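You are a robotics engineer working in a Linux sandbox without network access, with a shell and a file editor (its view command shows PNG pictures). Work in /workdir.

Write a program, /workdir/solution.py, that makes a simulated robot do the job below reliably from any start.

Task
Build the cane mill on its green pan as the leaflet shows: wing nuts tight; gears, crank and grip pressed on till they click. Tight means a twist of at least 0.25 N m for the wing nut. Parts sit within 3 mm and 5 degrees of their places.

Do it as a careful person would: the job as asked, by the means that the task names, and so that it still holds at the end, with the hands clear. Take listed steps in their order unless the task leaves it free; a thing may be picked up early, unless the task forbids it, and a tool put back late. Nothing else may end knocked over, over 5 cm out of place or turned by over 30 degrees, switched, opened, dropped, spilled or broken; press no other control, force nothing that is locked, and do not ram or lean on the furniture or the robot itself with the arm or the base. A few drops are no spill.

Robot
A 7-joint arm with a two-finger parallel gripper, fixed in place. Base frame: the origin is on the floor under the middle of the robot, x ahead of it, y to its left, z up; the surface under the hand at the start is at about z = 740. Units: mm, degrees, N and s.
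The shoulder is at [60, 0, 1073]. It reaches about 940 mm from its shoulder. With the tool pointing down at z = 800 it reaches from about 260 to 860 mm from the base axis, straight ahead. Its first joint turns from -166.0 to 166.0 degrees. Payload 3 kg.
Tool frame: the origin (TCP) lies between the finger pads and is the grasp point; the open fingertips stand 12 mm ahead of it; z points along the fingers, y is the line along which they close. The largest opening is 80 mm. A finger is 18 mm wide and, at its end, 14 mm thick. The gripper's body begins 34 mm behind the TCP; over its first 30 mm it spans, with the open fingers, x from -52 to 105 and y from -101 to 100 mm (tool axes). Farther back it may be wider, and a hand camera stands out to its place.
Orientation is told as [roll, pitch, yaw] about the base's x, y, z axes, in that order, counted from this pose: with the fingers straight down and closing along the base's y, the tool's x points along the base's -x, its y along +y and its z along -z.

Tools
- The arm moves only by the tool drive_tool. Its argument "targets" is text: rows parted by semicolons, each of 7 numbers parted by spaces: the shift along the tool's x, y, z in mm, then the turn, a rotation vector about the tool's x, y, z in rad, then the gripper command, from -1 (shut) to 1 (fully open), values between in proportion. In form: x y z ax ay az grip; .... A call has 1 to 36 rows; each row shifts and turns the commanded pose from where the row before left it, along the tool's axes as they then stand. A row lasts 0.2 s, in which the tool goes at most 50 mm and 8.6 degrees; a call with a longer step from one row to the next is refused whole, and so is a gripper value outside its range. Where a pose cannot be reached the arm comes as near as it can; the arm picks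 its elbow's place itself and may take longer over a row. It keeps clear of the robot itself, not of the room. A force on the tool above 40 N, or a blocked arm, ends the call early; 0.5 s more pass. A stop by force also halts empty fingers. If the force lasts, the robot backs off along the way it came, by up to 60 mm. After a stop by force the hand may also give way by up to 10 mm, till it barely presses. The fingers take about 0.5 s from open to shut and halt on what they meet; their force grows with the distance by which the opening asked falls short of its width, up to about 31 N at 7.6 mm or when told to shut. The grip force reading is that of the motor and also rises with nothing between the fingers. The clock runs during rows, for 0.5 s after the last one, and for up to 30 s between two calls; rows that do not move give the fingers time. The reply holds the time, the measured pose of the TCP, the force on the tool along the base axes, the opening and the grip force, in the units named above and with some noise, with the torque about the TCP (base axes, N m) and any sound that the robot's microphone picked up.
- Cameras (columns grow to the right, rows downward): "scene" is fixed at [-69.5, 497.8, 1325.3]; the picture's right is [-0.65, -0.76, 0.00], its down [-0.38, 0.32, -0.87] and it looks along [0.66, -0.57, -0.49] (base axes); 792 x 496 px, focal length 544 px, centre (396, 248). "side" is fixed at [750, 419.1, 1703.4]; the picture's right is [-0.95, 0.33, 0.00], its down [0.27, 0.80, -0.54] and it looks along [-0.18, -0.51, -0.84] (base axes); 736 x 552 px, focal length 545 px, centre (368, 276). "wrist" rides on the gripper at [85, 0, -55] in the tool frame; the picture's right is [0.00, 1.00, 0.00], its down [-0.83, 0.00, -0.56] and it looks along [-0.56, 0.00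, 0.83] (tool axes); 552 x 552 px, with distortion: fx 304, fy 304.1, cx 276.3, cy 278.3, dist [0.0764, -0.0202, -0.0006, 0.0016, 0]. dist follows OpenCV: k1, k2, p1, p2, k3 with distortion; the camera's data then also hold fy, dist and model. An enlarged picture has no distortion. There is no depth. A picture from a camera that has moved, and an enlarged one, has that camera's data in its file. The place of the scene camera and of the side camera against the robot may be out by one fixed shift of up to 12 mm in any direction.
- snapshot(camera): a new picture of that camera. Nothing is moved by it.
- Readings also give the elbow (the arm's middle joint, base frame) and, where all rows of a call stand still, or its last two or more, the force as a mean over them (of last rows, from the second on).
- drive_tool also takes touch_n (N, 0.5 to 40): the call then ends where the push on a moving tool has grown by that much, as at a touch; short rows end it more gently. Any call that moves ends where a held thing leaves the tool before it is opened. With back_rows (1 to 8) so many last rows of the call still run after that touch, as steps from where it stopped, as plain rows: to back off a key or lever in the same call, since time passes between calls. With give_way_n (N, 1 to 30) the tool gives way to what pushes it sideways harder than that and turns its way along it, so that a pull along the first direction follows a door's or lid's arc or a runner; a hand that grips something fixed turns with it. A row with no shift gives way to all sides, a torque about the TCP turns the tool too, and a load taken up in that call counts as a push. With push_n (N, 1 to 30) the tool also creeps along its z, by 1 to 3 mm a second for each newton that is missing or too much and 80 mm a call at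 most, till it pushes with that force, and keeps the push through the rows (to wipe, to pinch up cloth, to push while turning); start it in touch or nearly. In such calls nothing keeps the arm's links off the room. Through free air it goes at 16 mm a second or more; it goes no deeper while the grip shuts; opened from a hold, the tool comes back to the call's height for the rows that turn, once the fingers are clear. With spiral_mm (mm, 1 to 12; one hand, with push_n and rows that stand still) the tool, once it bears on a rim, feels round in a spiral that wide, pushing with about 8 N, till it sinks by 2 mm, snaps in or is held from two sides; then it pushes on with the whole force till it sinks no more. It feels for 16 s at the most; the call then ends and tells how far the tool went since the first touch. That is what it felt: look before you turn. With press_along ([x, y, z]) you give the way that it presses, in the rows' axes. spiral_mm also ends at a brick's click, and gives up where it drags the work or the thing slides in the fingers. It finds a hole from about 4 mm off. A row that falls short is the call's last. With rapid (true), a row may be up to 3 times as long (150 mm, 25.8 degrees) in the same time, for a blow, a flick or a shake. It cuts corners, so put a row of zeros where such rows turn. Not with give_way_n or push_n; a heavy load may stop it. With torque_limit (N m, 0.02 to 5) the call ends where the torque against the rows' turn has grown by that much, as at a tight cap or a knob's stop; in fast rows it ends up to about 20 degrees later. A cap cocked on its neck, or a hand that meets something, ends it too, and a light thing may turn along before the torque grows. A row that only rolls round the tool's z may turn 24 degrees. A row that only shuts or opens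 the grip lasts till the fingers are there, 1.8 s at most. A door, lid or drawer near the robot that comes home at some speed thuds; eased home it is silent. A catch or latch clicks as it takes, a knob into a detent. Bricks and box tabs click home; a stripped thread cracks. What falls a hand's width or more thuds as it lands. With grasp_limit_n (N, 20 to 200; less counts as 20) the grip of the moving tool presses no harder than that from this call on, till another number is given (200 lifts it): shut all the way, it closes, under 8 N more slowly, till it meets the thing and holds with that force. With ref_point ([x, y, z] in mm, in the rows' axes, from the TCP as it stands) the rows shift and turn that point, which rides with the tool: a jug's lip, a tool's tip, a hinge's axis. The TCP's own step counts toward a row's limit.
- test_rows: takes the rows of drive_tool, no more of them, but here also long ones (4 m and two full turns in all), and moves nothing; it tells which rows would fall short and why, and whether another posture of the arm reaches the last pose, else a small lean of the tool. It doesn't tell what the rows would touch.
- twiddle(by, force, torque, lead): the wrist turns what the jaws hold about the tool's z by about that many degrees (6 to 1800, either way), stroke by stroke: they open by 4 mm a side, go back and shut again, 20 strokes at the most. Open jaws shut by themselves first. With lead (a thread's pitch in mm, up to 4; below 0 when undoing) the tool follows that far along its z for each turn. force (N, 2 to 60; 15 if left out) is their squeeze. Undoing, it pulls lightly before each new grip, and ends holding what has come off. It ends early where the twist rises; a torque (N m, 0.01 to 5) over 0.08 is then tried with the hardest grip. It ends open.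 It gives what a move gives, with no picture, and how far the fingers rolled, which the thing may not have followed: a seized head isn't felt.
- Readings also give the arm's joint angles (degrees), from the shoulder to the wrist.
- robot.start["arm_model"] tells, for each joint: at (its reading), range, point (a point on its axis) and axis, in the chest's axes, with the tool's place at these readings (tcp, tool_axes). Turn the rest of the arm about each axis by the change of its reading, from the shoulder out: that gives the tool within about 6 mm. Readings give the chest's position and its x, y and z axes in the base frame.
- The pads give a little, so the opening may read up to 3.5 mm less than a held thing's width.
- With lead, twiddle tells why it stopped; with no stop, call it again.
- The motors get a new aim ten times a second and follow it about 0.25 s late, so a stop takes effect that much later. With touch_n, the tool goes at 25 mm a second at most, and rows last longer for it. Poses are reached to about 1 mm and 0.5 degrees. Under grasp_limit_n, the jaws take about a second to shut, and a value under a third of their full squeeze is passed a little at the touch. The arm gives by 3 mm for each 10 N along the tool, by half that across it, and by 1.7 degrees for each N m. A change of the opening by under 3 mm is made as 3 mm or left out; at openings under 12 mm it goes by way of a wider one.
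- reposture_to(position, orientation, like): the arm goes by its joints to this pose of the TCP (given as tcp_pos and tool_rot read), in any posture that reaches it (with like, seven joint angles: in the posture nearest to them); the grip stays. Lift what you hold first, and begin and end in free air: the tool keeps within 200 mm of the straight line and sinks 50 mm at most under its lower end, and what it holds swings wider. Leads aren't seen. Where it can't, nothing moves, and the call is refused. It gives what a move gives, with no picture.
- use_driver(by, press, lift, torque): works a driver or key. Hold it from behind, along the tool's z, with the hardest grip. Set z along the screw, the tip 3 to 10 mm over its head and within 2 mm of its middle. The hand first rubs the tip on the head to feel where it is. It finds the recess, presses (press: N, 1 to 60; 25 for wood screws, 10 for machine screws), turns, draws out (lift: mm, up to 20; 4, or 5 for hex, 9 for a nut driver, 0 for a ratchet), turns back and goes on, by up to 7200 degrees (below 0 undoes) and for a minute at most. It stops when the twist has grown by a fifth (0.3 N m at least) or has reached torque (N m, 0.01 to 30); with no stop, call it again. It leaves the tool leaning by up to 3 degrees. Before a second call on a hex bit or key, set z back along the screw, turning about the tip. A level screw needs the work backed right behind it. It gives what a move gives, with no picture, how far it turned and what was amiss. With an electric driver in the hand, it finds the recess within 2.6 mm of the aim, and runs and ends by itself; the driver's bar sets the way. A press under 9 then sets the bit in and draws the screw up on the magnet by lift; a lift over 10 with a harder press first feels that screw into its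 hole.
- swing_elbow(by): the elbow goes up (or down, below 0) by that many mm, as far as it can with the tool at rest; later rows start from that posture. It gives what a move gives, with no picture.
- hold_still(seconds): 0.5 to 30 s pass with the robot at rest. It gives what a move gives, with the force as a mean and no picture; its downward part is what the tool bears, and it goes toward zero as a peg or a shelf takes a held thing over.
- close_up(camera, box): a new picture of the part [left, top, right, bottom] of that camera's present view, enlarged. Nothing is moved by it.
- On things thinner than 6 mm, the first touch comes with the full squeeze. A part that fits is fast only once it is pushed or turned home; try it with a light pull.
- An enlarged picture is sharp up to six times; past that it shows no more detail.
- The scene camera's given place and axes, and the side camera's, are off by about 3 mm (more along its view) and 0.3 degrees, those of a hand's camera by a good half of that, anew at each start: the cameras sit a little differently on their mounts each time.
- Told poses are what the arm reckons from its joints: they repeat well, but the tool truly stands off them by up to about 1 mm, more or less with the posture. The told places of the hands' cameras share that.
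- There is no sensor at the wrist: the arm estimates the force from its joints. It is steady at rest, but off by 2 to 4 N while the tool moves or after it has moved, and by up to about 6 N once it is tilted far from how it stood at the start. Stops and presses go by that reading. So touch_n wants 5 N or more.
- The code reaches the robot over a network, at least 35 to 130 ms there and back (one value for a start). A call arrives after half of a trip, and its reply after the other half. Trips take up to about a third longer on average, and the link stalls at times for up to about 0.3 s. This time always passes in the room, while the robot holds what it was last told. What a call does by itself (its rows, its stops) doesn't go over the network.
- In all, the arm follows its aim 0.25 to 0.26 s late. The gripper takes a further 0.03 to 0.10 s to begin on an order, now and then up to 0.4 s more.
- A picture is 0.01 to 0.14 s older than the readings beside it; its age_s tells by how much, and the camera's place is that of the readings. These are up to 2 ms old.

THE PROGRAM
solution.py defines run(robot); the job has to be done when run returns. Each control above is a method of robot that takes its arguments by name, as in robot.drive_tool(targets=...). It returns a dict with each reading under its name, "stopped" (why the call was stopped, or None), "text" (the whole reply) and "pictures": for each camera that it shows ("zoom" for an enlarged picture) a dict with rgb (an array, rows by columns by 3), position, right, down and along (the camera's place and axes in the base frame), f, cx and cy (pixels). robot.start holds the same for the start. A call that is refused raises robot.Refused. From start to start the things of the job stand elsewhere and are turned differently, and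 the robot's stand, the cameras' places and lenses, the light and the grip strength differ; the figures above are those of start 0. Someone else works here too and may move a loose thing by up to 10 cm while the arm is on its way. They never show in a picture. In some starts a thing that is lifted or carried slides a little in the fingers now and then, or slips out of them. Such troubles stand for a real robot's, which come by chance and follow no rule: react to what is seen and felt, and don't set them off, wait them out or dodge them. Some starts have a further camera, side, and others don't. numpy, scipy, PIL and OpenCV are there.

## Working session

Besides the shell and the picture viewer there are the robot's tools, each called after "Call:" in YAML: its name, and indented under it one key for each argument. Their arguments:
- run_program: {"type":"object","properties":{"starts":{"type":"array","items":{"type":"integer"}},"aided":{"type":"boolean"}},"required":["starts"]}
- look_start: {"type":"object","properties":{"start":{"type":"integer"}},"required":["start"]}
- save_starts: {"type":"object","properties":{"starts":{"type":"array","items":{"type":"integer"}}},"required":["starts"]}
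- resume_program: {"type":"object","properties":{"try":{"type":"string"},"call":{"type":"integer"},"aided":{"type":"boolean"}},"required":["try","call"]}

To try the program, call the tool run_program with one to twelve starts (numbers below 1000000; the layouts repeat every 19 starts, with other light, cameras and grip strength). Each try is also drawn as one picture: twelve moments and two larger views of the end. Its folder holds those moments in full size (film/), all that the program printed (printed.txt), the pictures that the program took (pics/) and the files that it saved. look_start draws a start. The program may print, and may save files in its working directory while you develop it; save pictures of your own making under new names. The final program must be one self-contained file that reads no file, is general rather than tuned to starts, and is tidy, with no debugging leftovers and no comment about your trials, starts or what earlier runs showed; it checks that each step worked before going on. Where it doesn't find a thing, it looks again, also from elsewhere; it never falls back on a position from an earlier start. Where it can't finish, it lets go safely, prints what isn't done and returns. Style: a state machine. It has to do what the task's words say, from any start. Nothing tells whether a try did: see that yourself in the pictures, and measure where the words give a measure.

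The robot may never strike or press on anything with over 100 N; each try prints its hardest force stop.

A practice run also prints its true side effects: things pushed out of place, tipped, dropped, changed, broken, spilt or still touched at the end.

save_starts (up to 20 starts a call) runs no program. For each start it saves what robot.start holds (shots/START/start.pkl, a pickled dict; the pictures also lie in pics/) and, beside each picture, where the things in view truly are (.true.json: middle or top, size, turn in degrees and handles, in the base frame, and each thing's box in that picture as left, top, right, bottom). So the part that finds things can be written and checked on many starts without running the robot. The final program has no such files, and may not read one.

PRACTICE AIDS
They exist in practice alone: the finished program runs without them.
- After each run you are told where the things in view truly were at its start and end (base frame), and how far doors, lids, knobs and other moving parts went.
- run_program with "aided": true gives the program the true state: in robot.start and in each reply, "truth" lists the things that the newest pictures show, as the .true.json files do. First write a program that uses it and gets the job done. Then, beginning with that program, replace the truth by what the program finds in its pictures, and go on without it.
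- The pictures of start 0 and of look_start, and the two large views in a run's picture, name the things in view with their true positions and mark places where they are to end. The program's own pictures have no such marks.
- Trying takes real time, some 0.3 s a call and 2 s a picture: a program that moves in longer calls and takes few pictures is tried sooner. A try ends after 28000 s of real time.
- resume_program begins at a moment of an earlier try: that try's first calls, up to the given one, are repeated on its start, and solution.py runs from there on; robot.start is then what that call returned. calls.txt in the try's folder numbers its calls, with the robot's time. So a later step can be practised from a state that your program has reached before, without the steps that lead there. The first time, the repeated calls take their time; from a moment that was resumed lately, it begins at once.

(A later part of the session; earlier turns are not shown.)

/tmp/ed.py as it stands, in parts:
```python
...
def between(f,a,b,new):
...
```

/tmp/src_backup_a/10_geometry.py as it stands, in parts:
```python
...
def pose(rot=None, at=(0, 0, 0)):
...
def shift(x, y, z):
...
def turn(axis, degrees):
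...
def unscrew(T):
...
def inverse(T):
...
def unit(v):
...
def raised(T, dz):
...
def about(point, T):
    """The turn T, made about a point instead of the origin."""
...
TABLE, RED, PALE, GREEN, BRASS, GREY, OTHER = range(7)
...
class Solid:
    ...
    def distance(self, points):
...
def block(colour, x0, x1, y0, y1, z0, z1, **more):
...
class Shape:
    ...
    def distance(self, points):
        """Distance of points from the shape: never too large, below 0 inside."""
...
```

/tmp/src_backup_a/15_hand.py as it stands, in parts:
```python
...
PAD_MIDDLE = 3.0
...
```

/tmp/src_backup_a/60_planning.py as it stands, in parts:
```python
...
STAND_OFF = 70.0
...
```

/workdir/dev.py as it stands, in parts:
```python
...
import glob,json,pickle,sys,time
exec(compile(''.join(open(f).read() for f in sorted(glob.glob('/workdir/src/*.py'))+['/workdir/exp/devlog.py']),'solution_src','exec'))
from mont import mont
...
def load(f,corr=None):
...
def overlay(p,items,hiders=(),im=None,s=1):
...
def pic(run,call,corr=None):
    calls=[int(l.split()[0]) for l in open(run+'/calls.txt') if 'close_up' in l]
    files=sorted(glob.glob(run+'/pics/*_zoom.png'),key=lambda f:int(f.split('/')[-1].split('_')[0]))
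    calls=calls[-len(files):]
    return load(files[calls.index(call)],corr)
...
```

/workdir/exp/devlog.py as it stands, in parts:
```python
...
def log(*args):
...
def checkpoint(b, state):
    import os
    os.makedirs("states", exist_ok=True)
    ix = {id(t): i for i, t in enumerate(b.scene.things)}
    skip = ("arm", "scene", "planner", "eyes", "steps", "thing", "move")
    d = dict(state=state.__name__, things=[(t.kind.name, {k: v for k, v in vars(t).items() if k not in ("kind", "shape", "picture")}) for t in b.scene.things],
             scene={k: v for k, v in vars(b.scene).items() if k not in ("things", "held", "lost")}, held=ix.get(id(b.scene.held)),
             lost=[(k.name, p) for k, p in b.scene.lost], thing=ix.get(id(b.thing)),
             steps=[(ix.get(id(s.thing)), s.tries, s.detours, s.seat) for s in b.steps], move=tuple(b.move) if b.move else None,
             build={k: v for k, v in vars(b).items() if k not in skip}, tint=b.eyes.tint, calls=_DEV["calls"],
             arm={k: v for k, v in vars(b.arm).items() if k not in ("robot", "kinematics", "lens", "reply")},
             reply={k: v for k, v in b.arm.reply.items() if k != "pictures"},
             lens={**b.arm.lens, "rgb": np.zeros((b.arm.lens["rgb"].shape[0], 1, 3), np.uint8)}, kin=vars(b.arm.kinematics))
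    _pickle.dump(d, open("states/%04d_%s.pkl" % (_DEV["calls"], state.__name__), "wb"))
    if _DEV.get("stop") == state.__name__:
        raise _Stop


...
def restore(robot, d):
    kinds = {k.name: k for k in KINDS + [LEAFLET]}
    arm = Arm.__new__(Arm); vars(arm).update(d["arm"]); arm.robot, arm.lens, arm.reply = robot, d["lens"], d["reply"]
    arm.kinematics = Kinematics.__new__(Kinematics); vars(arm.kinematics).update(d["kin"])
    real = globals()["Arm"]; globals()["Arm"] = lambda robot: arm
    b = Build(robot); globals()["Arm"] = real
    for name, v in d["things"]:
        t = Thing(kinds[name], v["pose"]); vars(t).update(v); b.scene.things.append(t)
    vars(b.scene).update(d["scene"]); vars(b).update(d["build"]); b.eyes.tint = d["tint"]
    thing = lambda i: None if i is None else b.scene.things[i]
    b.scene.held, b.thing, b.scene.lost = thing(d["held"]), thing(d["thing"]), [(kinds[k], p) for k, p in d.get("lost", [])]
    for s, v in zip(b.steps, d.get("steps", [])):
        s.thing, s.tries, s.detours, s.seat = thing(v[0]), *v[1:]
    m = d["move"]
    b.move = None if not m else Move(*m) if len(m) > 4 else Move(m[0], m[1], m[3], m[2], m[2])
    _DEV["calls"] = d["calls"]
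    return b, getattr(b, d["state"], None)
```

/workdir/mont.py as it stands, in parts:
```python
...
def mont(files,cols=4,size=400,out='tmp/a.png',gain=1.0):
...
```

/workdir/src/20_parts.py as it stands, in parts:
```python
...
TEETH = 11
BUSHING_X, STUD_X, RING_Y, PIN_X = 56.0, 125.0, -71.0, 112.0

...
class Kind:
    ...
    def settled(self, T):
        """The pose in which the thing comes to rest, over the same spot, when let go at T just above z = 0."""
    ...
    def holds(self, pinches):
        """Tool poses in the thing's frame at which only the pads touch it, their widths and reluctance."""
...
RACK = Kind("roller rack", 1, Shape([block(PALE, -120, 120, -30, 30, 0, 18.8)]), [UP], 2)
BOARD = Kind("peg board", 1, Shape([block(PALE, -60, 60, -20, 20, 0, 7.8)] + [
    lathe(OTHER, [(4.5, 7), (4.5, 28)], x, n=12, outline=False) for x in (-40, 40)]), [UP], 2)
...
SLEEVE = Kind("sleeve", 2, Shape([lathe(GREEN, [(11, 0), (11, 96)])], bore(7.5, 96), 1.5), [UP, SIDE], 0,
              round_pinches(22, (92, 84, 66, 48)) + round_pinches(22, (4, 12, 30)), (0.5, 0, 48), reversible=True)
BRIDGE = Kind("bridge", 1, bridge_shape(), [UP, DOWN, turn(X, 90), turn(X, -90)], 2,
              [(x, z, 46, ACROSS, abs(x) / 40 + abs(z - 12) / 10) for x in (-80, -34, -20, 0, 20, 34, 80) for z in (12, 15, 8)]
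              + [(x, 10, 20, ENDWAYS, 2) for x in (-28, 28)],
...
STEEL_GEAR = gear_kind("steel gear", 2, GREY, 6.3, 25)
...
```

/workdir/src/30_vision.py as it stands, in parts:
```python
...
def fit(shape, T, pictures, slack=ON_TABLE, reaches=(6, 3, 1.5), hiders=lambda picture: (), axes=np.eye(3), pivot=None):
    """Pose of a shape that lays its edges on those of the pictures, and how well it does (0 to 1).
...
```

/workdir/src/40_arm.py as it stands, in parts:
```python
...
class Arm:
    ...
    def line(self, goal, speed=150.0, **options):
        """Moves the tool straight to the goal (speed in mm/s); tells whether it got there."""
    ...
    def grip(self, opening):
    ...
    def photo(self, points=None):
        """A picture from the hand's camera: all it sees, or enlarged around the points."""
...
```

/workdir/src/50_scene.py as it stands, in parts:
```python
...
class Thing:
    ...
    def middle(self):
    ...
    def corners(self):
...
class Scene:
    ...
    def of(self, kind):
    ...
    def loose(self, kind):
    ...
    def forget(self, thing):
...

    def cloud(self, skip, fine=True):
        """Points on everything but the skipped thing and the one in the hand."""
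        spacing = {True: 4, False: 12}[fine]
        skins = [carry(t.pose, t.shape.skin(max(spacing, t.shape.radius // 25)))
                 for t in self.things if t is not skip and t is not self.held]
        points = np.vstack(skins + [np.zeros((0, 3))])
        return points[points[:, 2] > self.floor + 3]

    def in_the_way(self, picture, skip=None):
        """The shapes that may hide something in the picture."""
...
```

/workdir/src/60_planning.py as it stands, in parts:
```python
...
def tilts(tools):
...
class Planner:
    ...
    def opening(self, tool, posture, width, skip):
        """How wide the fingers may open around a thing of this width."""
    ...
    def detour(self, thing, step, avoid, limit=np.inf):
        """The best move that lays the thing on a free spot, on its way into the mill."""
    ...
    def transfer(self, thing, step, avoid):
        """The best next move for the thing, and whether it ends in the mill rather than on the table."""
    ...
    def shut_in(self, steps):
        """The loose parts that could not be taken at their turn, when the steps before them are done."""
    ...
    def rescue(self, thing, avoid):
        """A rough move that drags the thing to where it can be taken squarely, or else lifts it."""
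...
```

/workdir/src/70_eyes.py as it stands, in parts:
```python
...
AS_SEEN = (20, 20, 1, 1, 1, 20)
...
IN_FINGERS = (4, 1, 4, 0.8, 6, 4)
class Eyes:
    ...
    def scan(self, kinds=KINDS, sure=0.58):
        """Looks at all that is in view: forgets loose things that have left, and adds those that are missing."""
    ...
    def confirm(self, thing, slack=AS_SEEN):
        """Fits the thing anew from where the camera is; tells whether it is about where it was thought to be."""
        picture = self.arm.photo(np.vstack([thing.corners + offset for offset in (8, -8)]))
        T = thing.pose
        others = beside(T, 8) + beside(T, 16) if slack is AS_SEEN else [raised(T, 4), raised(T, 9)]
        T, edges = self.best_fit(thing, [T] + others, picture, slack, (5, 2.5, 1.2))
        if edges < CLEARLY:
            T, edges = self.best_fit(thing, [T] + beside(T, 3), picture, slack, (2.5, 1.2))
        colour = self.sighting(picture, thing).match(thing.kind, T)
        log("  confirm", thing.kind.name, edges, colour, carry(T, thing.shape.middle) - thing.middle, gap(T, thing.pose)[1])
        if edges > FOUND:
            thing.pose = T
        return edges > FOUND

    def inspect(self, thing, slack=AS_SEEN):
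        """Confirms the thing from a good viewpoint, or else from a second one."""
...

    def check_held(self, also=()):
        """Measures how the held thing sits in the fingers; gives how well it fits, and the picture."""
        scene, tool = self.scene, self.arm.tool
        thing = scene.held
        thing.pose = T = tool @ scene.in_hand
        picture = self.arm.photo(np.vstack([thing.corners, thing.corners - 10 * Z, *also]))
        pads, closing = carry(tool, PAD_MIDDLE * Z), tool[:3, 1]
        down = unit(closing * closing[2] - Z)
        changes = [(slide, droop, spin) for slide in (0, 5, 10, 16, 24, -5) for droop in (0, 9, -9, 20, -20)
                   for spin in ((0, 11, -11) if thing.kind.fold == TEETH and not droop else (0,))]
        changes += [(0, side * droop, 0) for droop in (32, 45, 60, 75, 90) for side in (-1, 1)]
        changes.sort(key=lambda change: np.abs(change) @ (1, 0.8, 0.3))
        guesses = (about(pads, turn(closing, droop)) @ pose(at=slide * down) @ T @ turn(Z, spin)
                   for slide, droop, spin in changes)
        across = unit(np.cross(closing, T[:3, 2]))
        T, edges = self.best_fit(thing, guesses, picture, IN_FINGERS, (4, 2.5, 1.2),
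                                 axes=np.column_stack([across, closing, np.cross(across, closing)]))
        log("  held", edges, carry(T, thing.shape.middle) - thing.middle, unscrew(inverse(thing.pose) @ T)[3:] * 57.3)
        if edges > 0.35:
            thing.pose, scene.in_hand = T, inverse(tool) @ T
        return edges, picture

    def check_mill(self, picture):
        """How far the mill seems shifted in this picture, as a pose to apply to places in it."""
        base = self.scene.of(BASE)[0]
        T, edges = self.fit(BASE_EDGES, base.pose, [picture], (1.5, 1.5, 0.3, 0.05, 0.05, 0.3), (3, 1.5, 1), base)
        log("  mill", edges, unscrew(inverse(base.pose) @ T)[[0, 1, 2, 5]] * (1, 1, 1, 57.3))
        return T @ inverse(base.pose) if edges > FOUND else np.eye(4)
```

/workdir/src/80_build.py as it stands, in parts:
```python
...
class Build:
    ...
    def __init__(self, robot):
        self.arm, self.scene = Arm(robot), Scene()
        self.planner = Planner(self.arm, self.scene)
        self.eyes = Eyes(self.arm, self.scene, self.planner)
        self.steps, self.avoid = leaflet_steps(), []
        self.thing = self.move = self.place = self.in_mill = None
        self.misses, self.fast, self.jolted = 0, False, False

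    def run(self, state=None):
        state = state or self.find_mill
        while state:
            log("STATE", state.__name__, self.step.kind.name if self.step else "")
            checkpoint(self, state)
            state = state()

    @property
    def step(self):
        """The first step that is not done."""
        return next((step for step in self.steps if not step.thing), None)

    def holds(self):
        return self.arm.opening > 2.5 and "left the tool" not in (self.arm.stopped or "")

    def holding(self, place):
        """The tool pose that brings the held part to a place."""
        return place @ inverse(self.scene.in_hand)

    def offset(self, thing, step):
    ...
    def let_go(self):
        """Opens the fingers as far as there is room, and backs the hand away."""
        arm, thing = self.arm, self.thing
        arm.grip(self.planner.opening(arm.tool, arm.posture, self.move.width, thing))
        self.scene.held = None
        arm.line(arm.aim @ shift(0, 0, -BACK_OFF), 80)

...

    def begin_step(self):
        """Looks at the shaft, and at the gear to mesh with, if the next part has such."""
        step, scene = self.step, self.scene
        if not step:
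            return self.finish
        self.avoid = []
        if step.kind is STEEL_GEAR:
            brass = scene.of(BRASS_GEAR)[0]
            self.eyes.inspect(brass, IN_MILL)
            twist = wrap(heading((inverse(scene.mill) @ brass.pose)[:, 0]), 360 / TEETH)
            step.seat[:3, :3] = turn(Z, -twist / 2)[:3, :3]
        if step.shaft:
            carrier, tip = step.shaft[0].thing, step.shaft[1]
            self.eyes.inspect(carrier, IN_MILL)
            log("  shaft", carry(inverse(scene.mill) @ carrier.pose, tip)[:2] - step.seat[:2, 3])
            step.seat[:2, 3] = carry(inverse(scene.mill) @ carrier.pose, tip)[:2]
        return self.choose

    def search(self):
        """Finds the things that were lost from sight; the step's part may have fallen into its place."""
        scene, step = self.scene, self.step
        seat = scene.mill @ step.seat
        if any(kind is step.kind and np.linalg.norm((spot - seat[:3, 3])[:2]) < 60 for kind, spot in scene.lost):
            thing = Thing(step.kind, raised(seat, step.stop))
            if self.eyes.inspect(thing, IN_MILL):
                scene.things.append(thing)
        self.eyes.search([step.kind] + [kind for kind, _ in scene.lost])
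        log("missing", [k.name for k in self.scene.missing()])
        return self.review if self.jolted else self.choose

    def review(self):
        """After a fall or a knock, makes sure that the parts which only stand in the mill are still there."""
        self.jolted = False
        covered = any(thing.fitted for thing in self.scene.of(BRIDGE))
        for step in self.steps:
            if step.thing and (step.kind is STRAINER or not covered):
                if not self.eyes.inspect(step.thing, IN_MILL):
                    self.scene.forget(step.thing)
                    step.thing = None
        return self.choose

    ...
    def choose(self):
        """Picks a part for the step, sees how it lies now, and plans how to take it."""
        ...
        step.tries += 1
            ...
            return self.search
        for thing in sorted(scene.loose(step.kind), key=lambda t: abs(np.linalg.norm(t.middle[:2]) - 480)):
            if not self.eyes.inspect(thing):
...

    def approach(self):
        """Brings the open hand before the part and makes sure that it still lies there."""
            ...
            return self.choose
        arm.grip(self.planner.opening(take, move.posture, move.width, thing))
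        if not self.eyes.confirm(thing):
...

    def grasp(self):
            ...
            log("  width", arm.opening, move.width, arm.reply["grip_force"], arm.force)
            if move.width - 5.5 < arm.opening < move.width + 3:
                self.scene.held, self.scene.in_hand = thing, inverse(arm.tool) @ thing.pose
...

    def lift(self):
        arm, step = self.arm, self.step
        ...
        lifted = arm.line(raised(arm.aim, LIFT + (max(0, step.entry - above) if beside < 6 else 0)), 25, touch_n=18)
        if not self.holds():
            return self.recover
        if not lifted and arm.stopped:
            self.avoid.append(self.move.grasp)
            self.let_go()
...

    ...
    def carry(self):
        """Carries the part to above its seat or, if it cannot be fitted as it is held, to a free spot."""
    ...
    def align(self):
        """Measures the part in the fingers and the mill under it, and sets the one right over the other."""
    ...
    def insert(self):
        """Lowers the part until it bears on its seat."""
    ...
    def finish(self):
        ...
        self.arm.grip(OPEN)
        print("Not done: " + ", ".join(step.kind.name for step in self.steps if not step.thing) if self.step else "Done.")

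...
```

```bash
cd /workdir && cat > /tmp/e1.py <<'E'
import sys; sys.path.insert(0,'/tmp'); from ed import *
sub(20,"""for x in (-80, -34, -20, 0, 20, 34, 80) for z in (12, 15, 8)]""","""for x in (-80, -37, -20, 0, 20, 37, 80) for z in (12, 16, 8)]""")
sub(50,"""    def cloud(self, skip""",'''    def support(self, point):
        """Height of the table, or of the peg board, under the point."""
        on_board = any(t.shape.solids[0].distance(carry(inverse(t.pose), point) * (1, 1, 0) + Z) < 0 for t in self.of(BOARD))
        return self.floor + BOARD_HEIGHT * on_board

    def cloud(self, skip''')
sub(20,"BUSHING_X, STUD_X, RING_Y, PIN_X = 56.0, 125.0, -71.0, 112.0","BUSHING_X, STUD_X, RING_Y, PIN_X, BOARD_HEIGHT = 56.0, 125.0, -71.0, 112.0, 7.8")
sub(20,"block(PALE, -60, 60, -20, 20, 0, 7.8)","block(PALE, -60, 60, -20, 20, 0, BOARD_HEIGHT)")
sub(70,"""        T = thing.pose
        others = beside""","""        T = thing.pose
        if thing.kind is SLEEVE and slack is AS_SEEN and abs(T[2, 2]) > 0.995:
            T = raised(T, self.scene.support(thing.middle) - thing.corners[:, 2].min())
        others = beside""")
between(70,"    def check_held(","    def check_mill",'''    def check_held(self, also=()):
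        """Measures how the held thing sits in the fingers; gives how well it fits, and the picture."""
        scene, tool = self.scene, self.arm.tool
        thing = scene.held
        thing.pose = T = tool @ scene.in_hand
        picture = self.arm.photo(np.vstack([thing.corners, thing.corners - 10 * Z, *also]))
        pads, closing = carry(tool, PAD_MIDDLE * Z), tool[:3, 1]
        down, across = unit(closing * closing[2] - Z), unit(np.cross(closing, T[:3, 2] + 0.05 * tool[:3, 2]))

        def fitted(guess, reaches):
            return self.fit(thing.shape, guess, [picture], IN_FINGERS, reaches, thing, pivot=pads,
                            axes=np.column_stack([across, closing, np.cross(across, closing)]))

        def fitted_from(changes):
            rough = [fitted(about(pads, turn(closing, droop)) @ pose(at=slide * down) @ thing.pose @ turn(Z, spin), (3,))
                     for slide, droop, spin in changes]
            return max((fitted(guess, (2, 1.2)) for guess, _ in sorted(rough, key=lambda f: -f[1])[:4]), key=lambda f: f[1])

        T, edges = fitted(T, (4, 2.5, 1.2))
        spins = (0, 11, -11) if thing.kind.fold == TEETH else (0,)
        for enough, changes in ((0.78, itertools.product((0, 4, 9, -4), (0, 5, -5, 11, -11, 17, -17), spins)),
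                                (0.6, itertools.product((0, 7, 14, 21, 28), range(-96, 97, 8), (0,)))):
            if edges < enough:
                T, edges = max((T, edges), fitted_from(changes), key=lambda f: f[1] + 0.03 * (f[0] is T))
        log("  held", edges, carry(T, thing.shape.middle) - thing.middle, unscrew(inverse(thing.pose) @ T)[3:] * 57.3)
        if edges > 0.35:
            thing.pose, scene.in_hand = T, inverse(tool) @ T
        return edges, picture

''')
sub(80,"""        self.thing = self.move = self.place = self.in_mill = None
""","""        self.step = self.errand = self.thing = self.move = self.place = self.in_mill = None
""")
between(80,"    @property\n    def step(self)","    def holds(self)",'''    @property
    def to_do(self):
        return [step for step in self.steps if not step.thing]

''')
sub(80,"arm.grip(self.planner.opening(arm.tool, arm.posture, self.move.width, thing))","arm.grip(self.planner.opening(arm.tool, arm.posture, arm.opening + 1, thing))")
between(80,"    def begin_step(self)","        if step.kind is STEEL_GEAR",'''    def begin_step(self):
        """Takes up the next step, unless a later step's part has to be moved before the mill shuts it in."""
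        if not self.to_do:
            return self.finish
        self.step, self.errand, self.avoid = self.to_do[0], None, []
        for thing, step in self.planner.shut_in(self.to_do).items():
            if step.kind is not self.step.kind and step.tries < 3:
                self.step, self.errand = step, thing
                return self.choose
        return self.locate_seat

    def locate_seat(self):
        """Looks at the shaft, and at the gear to mesh with, if the step's part has such."""
        step, scene = self.step, self.scene
''')
sub(80,"return self.review if self.jolted else self.choose","return self.review if self.jolted else self.begin_step if self.errand else self.choose")
sub(80,"""                    step.thing = None
        return self.choose""","""                    step.thing = None
        return self.begin_step""")
between(80,"        for thing in sorted(scene.loose(step.kind)","    def approach(self)",'''        things = sorted(scene.loose(step.kind), key=lambda t: abs(np.linalg.norm(t.middle[:2]) - 480))
        for self.thing in [self.errand] if self.errand else things:
            if not self.eyes.inspect(self.thing):
                scene.forget(self.thing)
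                return self.search
            self.eyes.scan()
            if scene.lost:
                return self.search
            self.move, self.in_mill = ((self.planner.detour(self.thing, step, self.avoid), False) if self.errand
                                       else self.planner.transfer(self.thing, step, self.avoid))
            if self.move:
                log("  move", self.move.cost, self.in_mill, "grasp at", self.move.grasp[:3, 3], "w", self.move.width, "tilt", tilts((self.thing.pose @ self.move.grasp)[None]), "at", self.thing.middle)
                return self.approach
        return self.improvise

    def improvise(self):
        """The part cannot be taken squarely: plans a rough move for it, or else moves its nearest neighbour."""
        thing = self.thing
        self.move, self.in_mill = self.planner.rescue(thing, self.avoid), False
        if self.move:
            log("  rescue", "grasp at", self.move.grasp[:3, 3], "span", self.move.span, "tilt", tilts((thing.pose @ self.move.grasp)[None]), "drag", None if self.move.drag is None else self.move.drag[:3, 3])
            return self.approach
        if self.errand:
            return self.begin_step
        others = [(step, other) for step in self.to_do for other in self.scene.loose(step.kind) if other is not thing]
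        gaps = [thing.shape.distance(carry(inverse(thing.pose), other.marks)).min() for _, other in others]
        if min(gaps, default=np.inf) < 130:
            (self.step, self.errand), self.avoid = others[np.argmin(gaps)], []
        return self.choose

''')
sub(80,"arm.grip(self.planner.opening(take, move.posture, move.width, thing))","arm.grip(self.planner.opening(take, move.posture, move.span, thing))")
between(80,"            if move.width - 5.5 <","    def lift(self)",'''            if move.width - 5.5 < arm.opening < move.span + 3:
                thing.pose = thing.pose @ move.slew
                self.scene.held, self.scene.in_hand = thing, inverse(arm.tool) @ thing.pose
                return self.lift if move.drag is None else self.drag
        self.avoid.append(move.grasp)
        arm.grip(self.planner.opening(arm.tool, arm.posture, move.span, thing))
        arm.line(arm.aim @ shift(0, 0, -STAND_OFF), 80)
        return self.choose

    def drag(self):
        arm = self.arm
        arm.line(self.move.drag @ raised(arm.aim, 1), 25, touch_n=15)
        log("  dragged", arm.stopped, arm.force)
        return self.leave

''')
between(80,"""        if not self.holds():
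            return self.recover
        thing.pose = arm.tool @ scene.in_hand
        log("  set down\"""","    def align(self)",'''        log("  set down", str(arm.stopped)[:18], carry(arm.tool @ scene.in_hand, thing.shape.corners)[:, 2].min() - scene.floor, arm.force)
        return self.leave

    def leave(self):
        """Lets go of the part on the table."""
        scene, thing = self.scene, self.thing
        if not self.holds():
            return self.recover
        thing.pose = raised(thing.kind.settled(self.arm.tool @ scene.in_hand), scene.floor)
        self.let_go()
        self.step.detours += 1
        self.avoid = []
        return self.begin_step if self.errand else self.choose

''')
sub(80,"""print("Not done: " + ", ".join(step.kind.name for step in self.steps if not step.thing) if self.step else "Done.")""",
"""print("Not done: " + ", ".join(step.kind.name for step in self.to_do) if self.to_do else "Done.")""")
s=open('/workdir/exp/devlog.py').read()
s=s.replace('"steps", "thing", "move")','"steps", "thing", "move", "step", "errand")')
s=s.replace("thing=ix.get(id(b.thing)),","thing=ix.get(id(b.thing)), errand=ix.get(id(b.errand)), step=b.steps.index(b.step) if b.step else None,")
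s=s.replace("""    m = d["move"]
""","""    b.errand = thing(d.get("errand"))
    b.step = b.steps[d["step"]] if d.get("step") is not None else next(iter(b.to_do), None)
    m = d["move"]
""")
open('/workdir/exp/devlog.py','w').write(s)
E
python3 /tmp/e1.py; cat > /tmp/h.py <<'E'
import sys; sys.path.insert(0,'/tmp'); from c import *
def held(run,call):
    fs=[f for f in sorted(glob.glob(run+'/states/*.pkl')) if int(f.split('/')[-1][:4])<call]
    b=restore(type('R',(),dict(start=None,Refused=Exception))(),pickle.load(open(fs[-1],'rb')))[0]
    p=pic(run,call,b.arm.correction); p.tool=p.told@inverse(b.arm.mount); p.opening=b.arm.opening
    b.arm.tool=p.tool; b.arm.photo=lambda pts=None:p
    t=time.time(); b.eyes.check_held(); print('     ',call,b.scene.held.kind.name,'%.1fs'%(time.time()-t), 'axis in tool',b.scene.in_hand[:3,2].round(2))
    return b,p
if __name__=='__main__':
    run=glob.glob('runs/%03d_start%s'%(int(sys.argv[1]),sys.argv[2]))[0]; ims=[]
    for c in sys.argv[3:]:
        b,p=held(run,int(c)); ims.append(overlay(p,[(b.scene.held.shape,b.scene.held.pose)],b.scene.in_the_way(p,b.scene.held)))
    mont(ims,4,460)
E
grep "held" runs/020_start2/log.txt | awk '{print $1,$4}' | tr '\n' ' '; python3 /tmp/h.py 20 2 139 144 147 152 202 205 210 92
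```

```text
[65 0.83 [69 0.82 [74 0.88 [89 0.76 [92 0.75 [97 0.74 [111 0.79 [115 0.81 [139 0.66 [144 0.62 [147 0.66 [152 0.63 [154 0.64 [159 0.63 [162 0.67 [164 0.65 [169 0.66 [172 0.66 [177 0.63 [202 0.67 [205 0.74 [210 0.77 [224 0.75 [228 0.72 [233 0.75 [249 0.93 [253 0.93 [258 0.92 [274 0.9 [278 0.9 [283 0.83 [297 0.85 [301 0.83 [306 0.86 [324 0.77 [327 0.79 [332 0.81 [334 0.8 [339 0.84 [437 0.85 [440 0.84 [445 0.85 [545 0.86 [549 0.85 [554 0.87 [576 0.88 [580 0.87 [585 0.88 [608 0.88 [612 0.89 [617 0.9 [637 0.78 [641 0.81 [656 0.62 [660 0.7 [665 0.67 Traceback (most recent call last):
  File "/tmp/h.py", line 12, in <module>
    b,p=held(run,int(c)); ims.append(overlay(p,[(b.scene.held.shape,b.scene.held.pose)],b.scene.in_the_way(p,b.scene.held)))
        ~~~~^^^^^^^^^^^^
  File "/tmp/h.py", line 5, in held
    p=pic(run,call,b.arm.correction); p.tool=p.told@inverse(b.arm.mount); p.opening=b.arm.opening
  File "/workdir/dev.py", line 58, in pic
    return load(files[calls.index(call)],corr)
                      ~~~~~~~~~~~^^^^^^
ValueError: 139 is not in list
```

View /workdir/tmp/a.png

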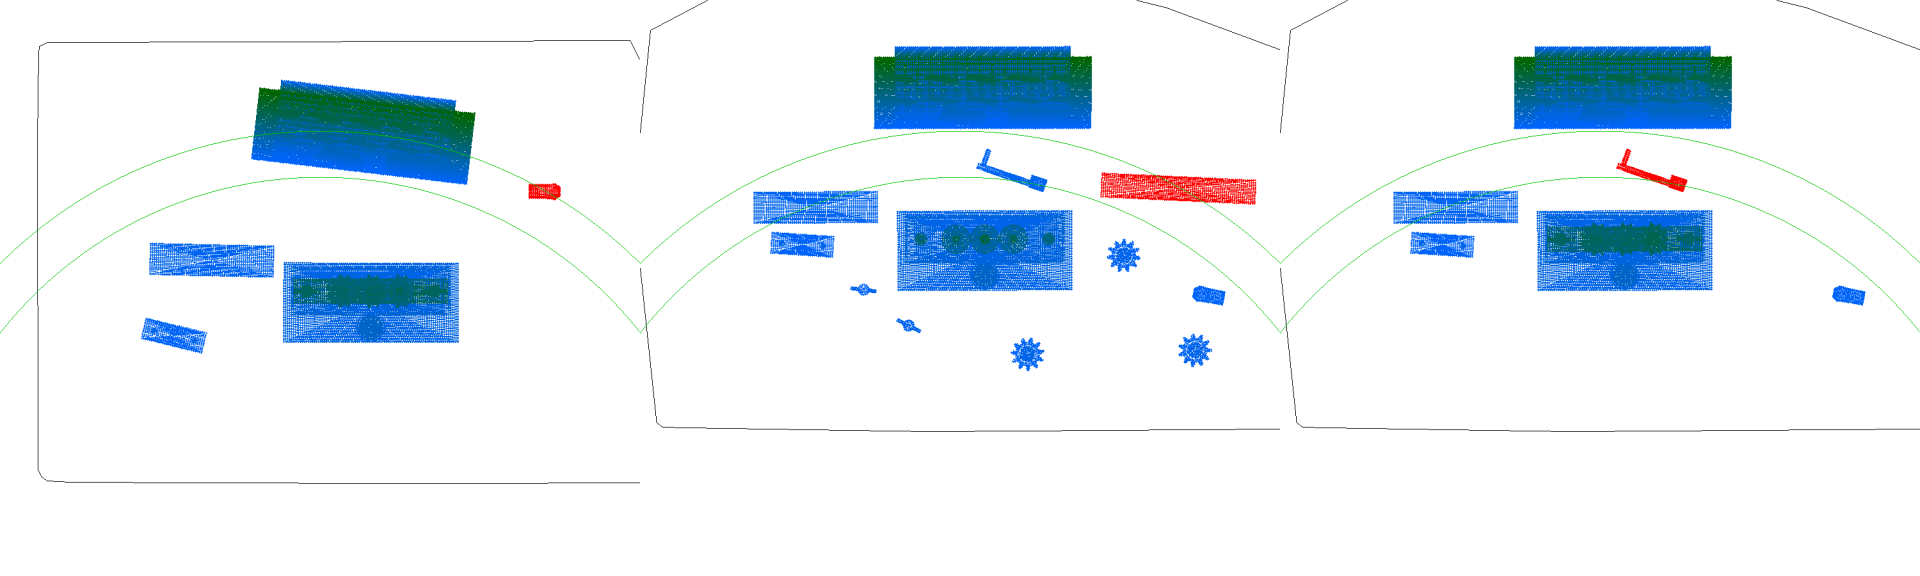

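```bash
cd /workdir && python3 - <<'E'
s=open('dev.py').read()
s=s.replace("""calls=[int(l.split()[0]) for l in open(run+'/calls.txt') if 'close_up' in l]""","""calls=[int(l.split()[1]) for l in open(run+'/replies.txt') if l.startswith('==') and 'close_up' in l]""")
open('dev.py','w').write(s)
E
python3 /tmp/h.py 20 2 139 144 147 152 202 205 210 92
```

```text
  held 0.82 [ -3.67   1.16 -17.4 ] [ -4.03 -15.28   1.74]
      139 side roller 0.2s axis in tool [ 0.7   0.01 -0.72]
  held 0.64 [-14.02   0.64   4.29] [ -3.76 -15.59   2.25]
      144 side roller 0.3s axis in tool [ 0.66  0.02 -0.75]
  held 0.67 [ 1.69 -0.51  0.33] [0.41 0.39 0.92]
      147 side roller 0.3s axis in tool [ 0.64  0.   -0.77]
  held 0.61 [ 1.42 -0.05  0.85] [0.31 0.76 0.3 ]
      152 side roller 0.2s axis in tool [ 0.65 -0.   -0.76]
  held 0.73 [ -0.44  -2.59 -16.77] [ -0.1  -18.82   0.05]
      202 side roller 0.2s axis in tool [-0.44 -0.   -0.9 ]
  held 0.69 [ 0.37 -0.17 -0.46] [-0.04 -1.05  0.04]
      205 side roller 0.2s axis in tool [-0.45 -0.   -0.89]
  held 0.76 [-1.09  1.4  -0.39] [ 0.01  0.7  -0.22]
      210 side roller 0.3s axis in tool [-0.44  0.   -0.9 ]
  held 0.74 [-1.93 -1.29  0.42] [ 0.38 -0.19  0.57]
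      92 drive roller 0.3s axis in tool [ 0.26  0.   -0.97]
```

View /workdir/tmp/a.png

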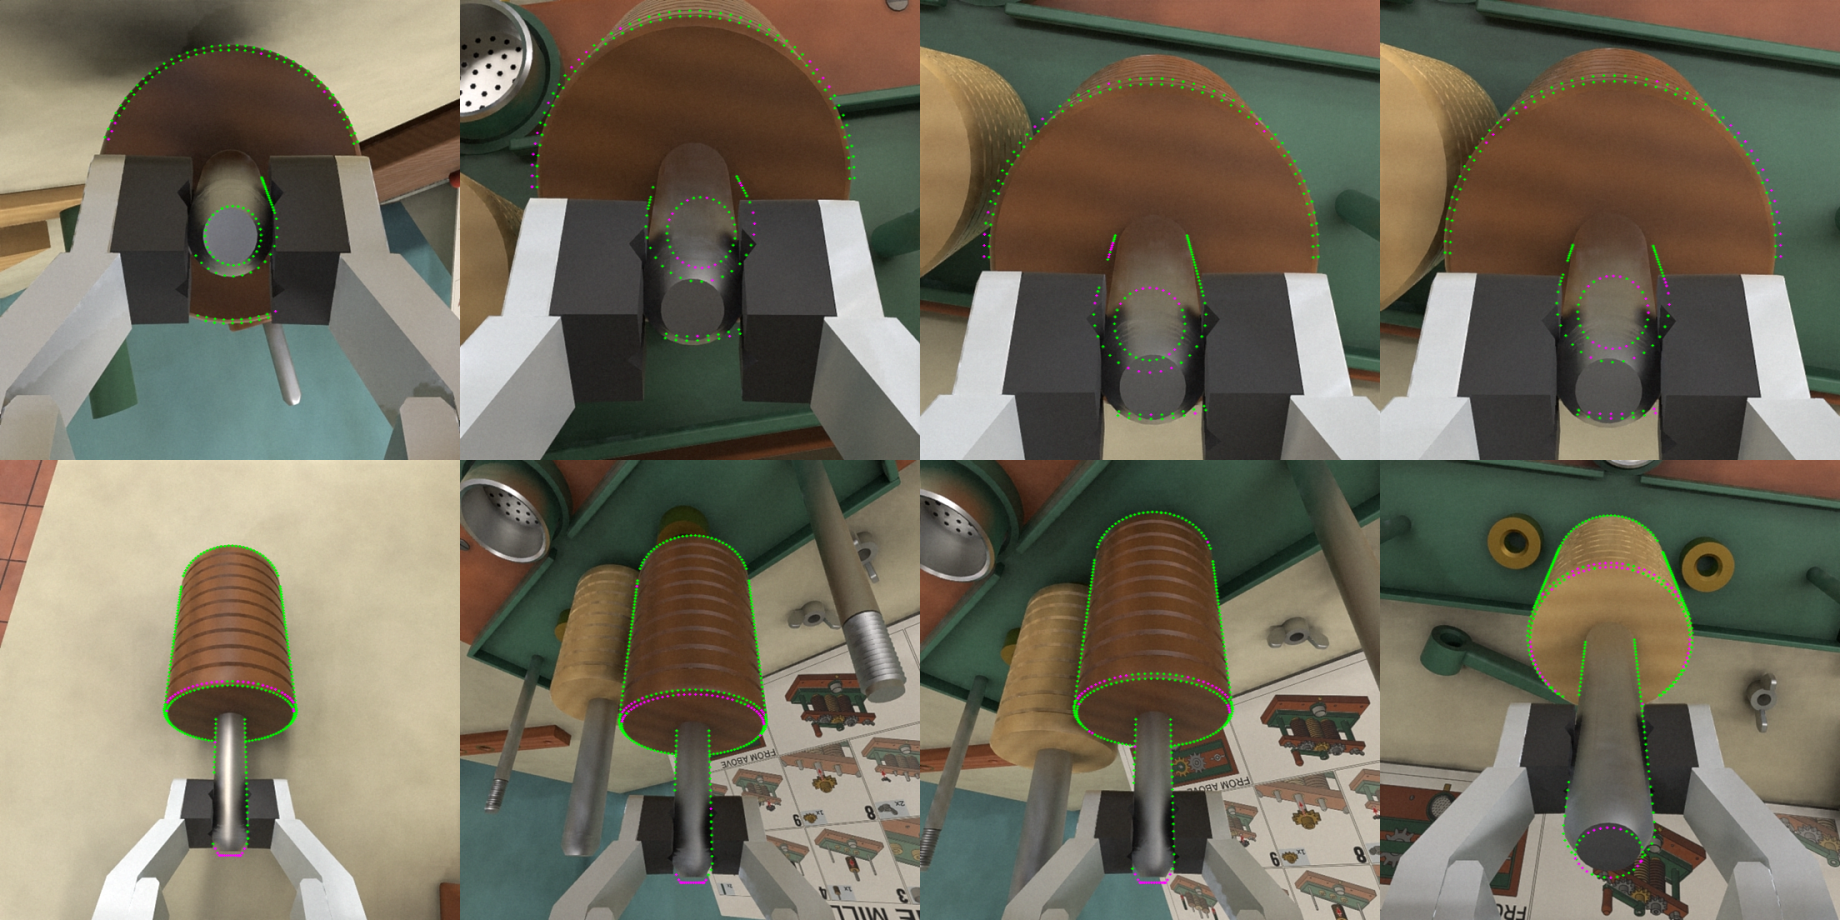

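```bash
cd /workdir && cat > /tmp/e1.py <<'E'
import sys; sys.path.insert(0,'/tmp'); from ed import *
between(70,"        down, across = unit(closing","        log(\"  held\"",'''        across = unit(np.cross(closing, T[:3, 2] + 0.05 * tool[:3, 2]))
        axes = np.column_stack([across, closing, np.cross(across, closing)])

        def fitted(guess, reaches):
            return self.fit(thing.shape, guess, [picture], IN_FINGERS, reaches, thing, pivot=pads, axes=axes)

        def fitted_from(changes):
            rough = [fitted(pose(at=axes @ (x, 0, z)) @ about(pads, turn(closing, droop)) @ thing.pose @ turn(Z, spin), (2.5,))
                     for x, z, droop, spin in itertools.product(*changes)]
            return max((fitted(guess, (2, 1.2)) for guess, _ in sorted(rough, key=lambda f: -f[1])[:6]), key=lambda f: f[1])

        T, edges = fitted(T, (4, 2.5, 1.2))
        spins = (0, 11, -11) if thing.kind.fold == TEETH else (0,)
        for enough, *changes in ((0.78, (-4, 0, 4), (-5, 0, 5), range(-18, 19, 6), spins),
                                 (0.6, (-8, 0, 8), range(-24, 25, 8), range(-100, 101, 10), (0,))):
            if edges < enough:
                T, edges = max((T, edges), fitted_from(changes), key=lambda f: f[1] + 0.03 * (f[0] is T))
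''')
E
python3 /tmp/e1.py;  python3 /tmp/h.py 20 2 139 144 147 152 202 205 656 660
```

```text
  held 0.73 [ -4.68  -0.25 -17.05] [ -3.81 -16.13   2.49]
      139 side roller 0.4s axis in tool [ 0.69  0.02 -0.72]
  held 0.72 [-14.05   0.83   2.59] [ -5.23 -18.39   0.84]
      144 side roller 0.5s axis in tool [ 0.62  0.   -0.79]
  held 0.85 [-0.26 -0.33 -1.81] [-1.85 -6.6   0.26]
      147 side roller 0.5s axis in tool [ 0.53 -0.   -0.85]
  held 0.72 [-1.44 -1.31  2.4 ] [-1.77 -7.27  1.21]
      152 side roller 0.5s axis in tool [ 0.53  0.01 -0.85]
  held 0.73 [ -0.44  -2.59 -16.76] [ -0.08 -18.82   0.01]
      202 side roller 0.5s axis in tool [-0.44 -0.   -0.9 ]
  held 0.69 [ 0.37 -0.17 -0.46] [-0.04 -1.05  0.04]
      205 side roller 0.5s axis in tool [-0.45 -0.   -0.89]
  held 0.73 [-0.94 -1.05  0.98] [-9.36 -0.22 -0.36]
      656 crank 0.3s axis in tool [-0.16  0.   -0.99]
  held 0.69 [-1.48  0.06  1.07] [-0.24  0.05  0.77]
      660 crank 0.5s axis in tool [ 0.01 -0.   -1.  ]
```

View /workdir/tmp/a.png

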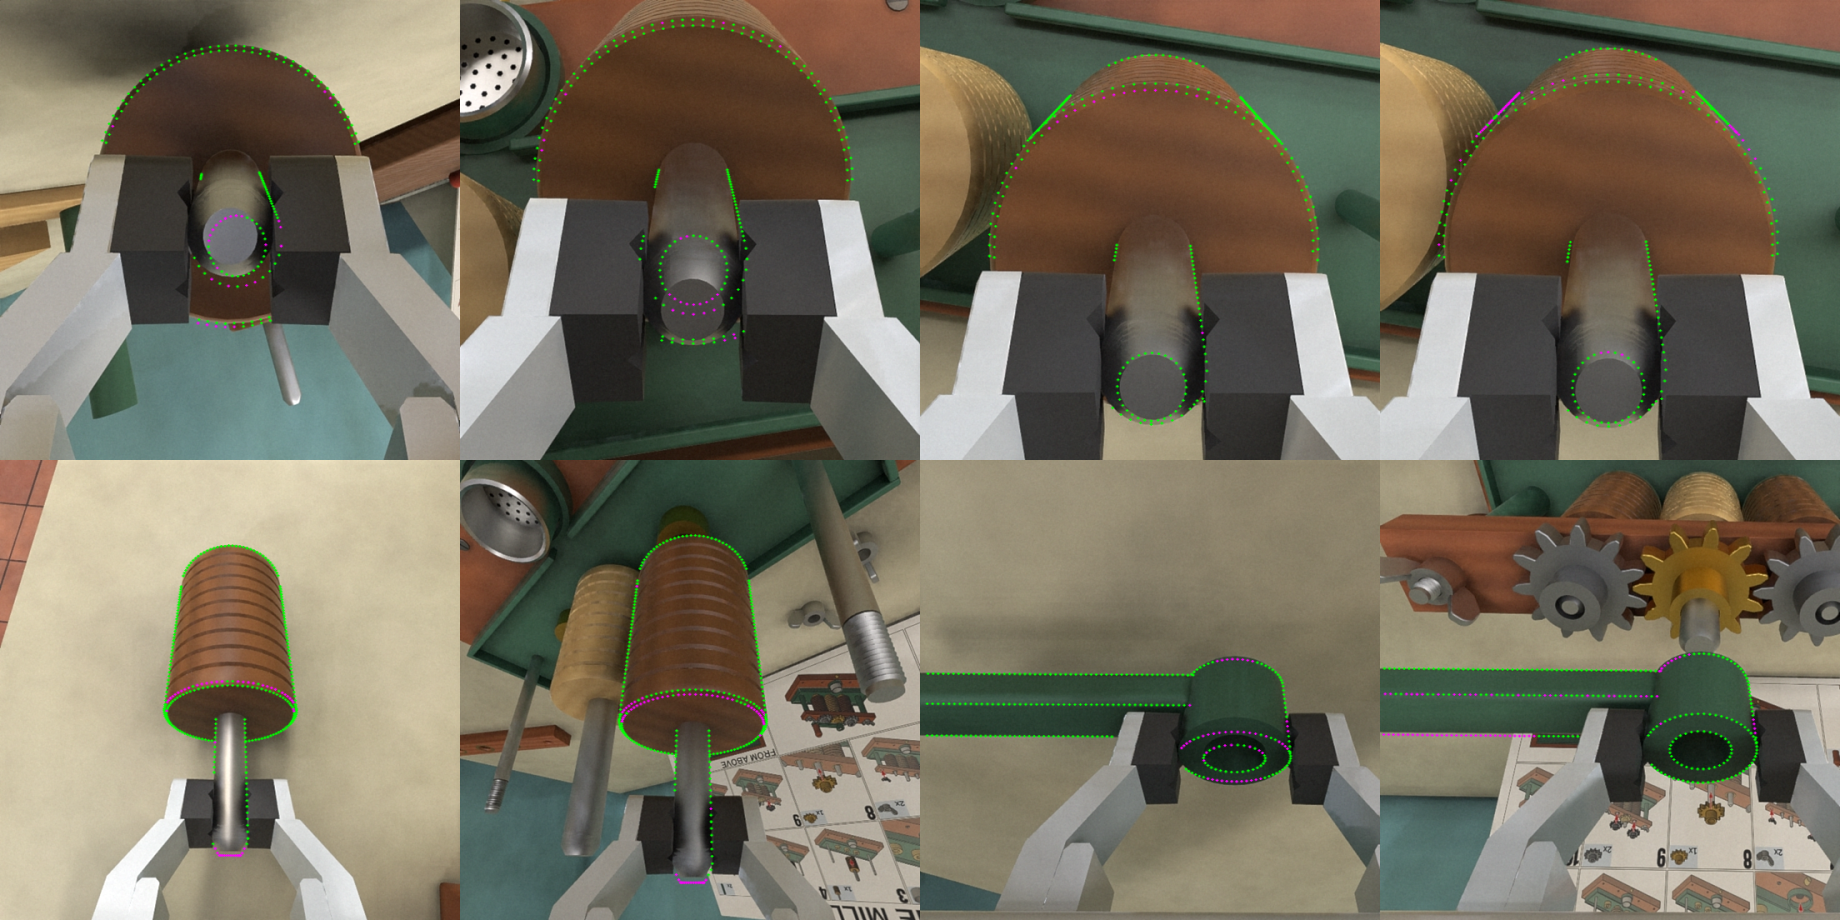

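```bash
cd /workdir && grep -n "crank" runs/020_start2/log.txt | grep -v STATE | cut -c1-120 | tail -14; cat > /tmp/t.py <<'E'
import sys; sys.path.insert(0,'/tmp'); from h import *
run='runs/020_start2'
ims=[]
for c in (637,656,660,665):
    p=pic(run,c); ims.append(p.rgb[:,:,::-1])
mont(ims,2,800)
E
python3 /tmp/t.py
```

```text
5:[8 8s]   recognise crank 1.06 0.6 [708. -62. 753.] 1.0
476:[627 867s]   confirm crank 0.6 0.95 [-0.8 -1.9  0. ] 0.22
479:[632 876s]   confirm crank 0.69 0.91 [-0.1  3.  -0.5] 1.5
491:[647 896s]   confirm crank 0.73 0.84 [ 12.5 -11.8  -0.2] 0.41
494:[651 900s]   confirm crank 0.68 0.86 [ 0.6 -0.3 -0.5] 0.7
515:[671 925s]   confirm crank 0.61 0.0 [ 0.9 -1.1 -2.2] 1.87
518:[673 927s]   confirm crank 0.87 0.0 [-1.   0.4 -0. ] 0.59
```

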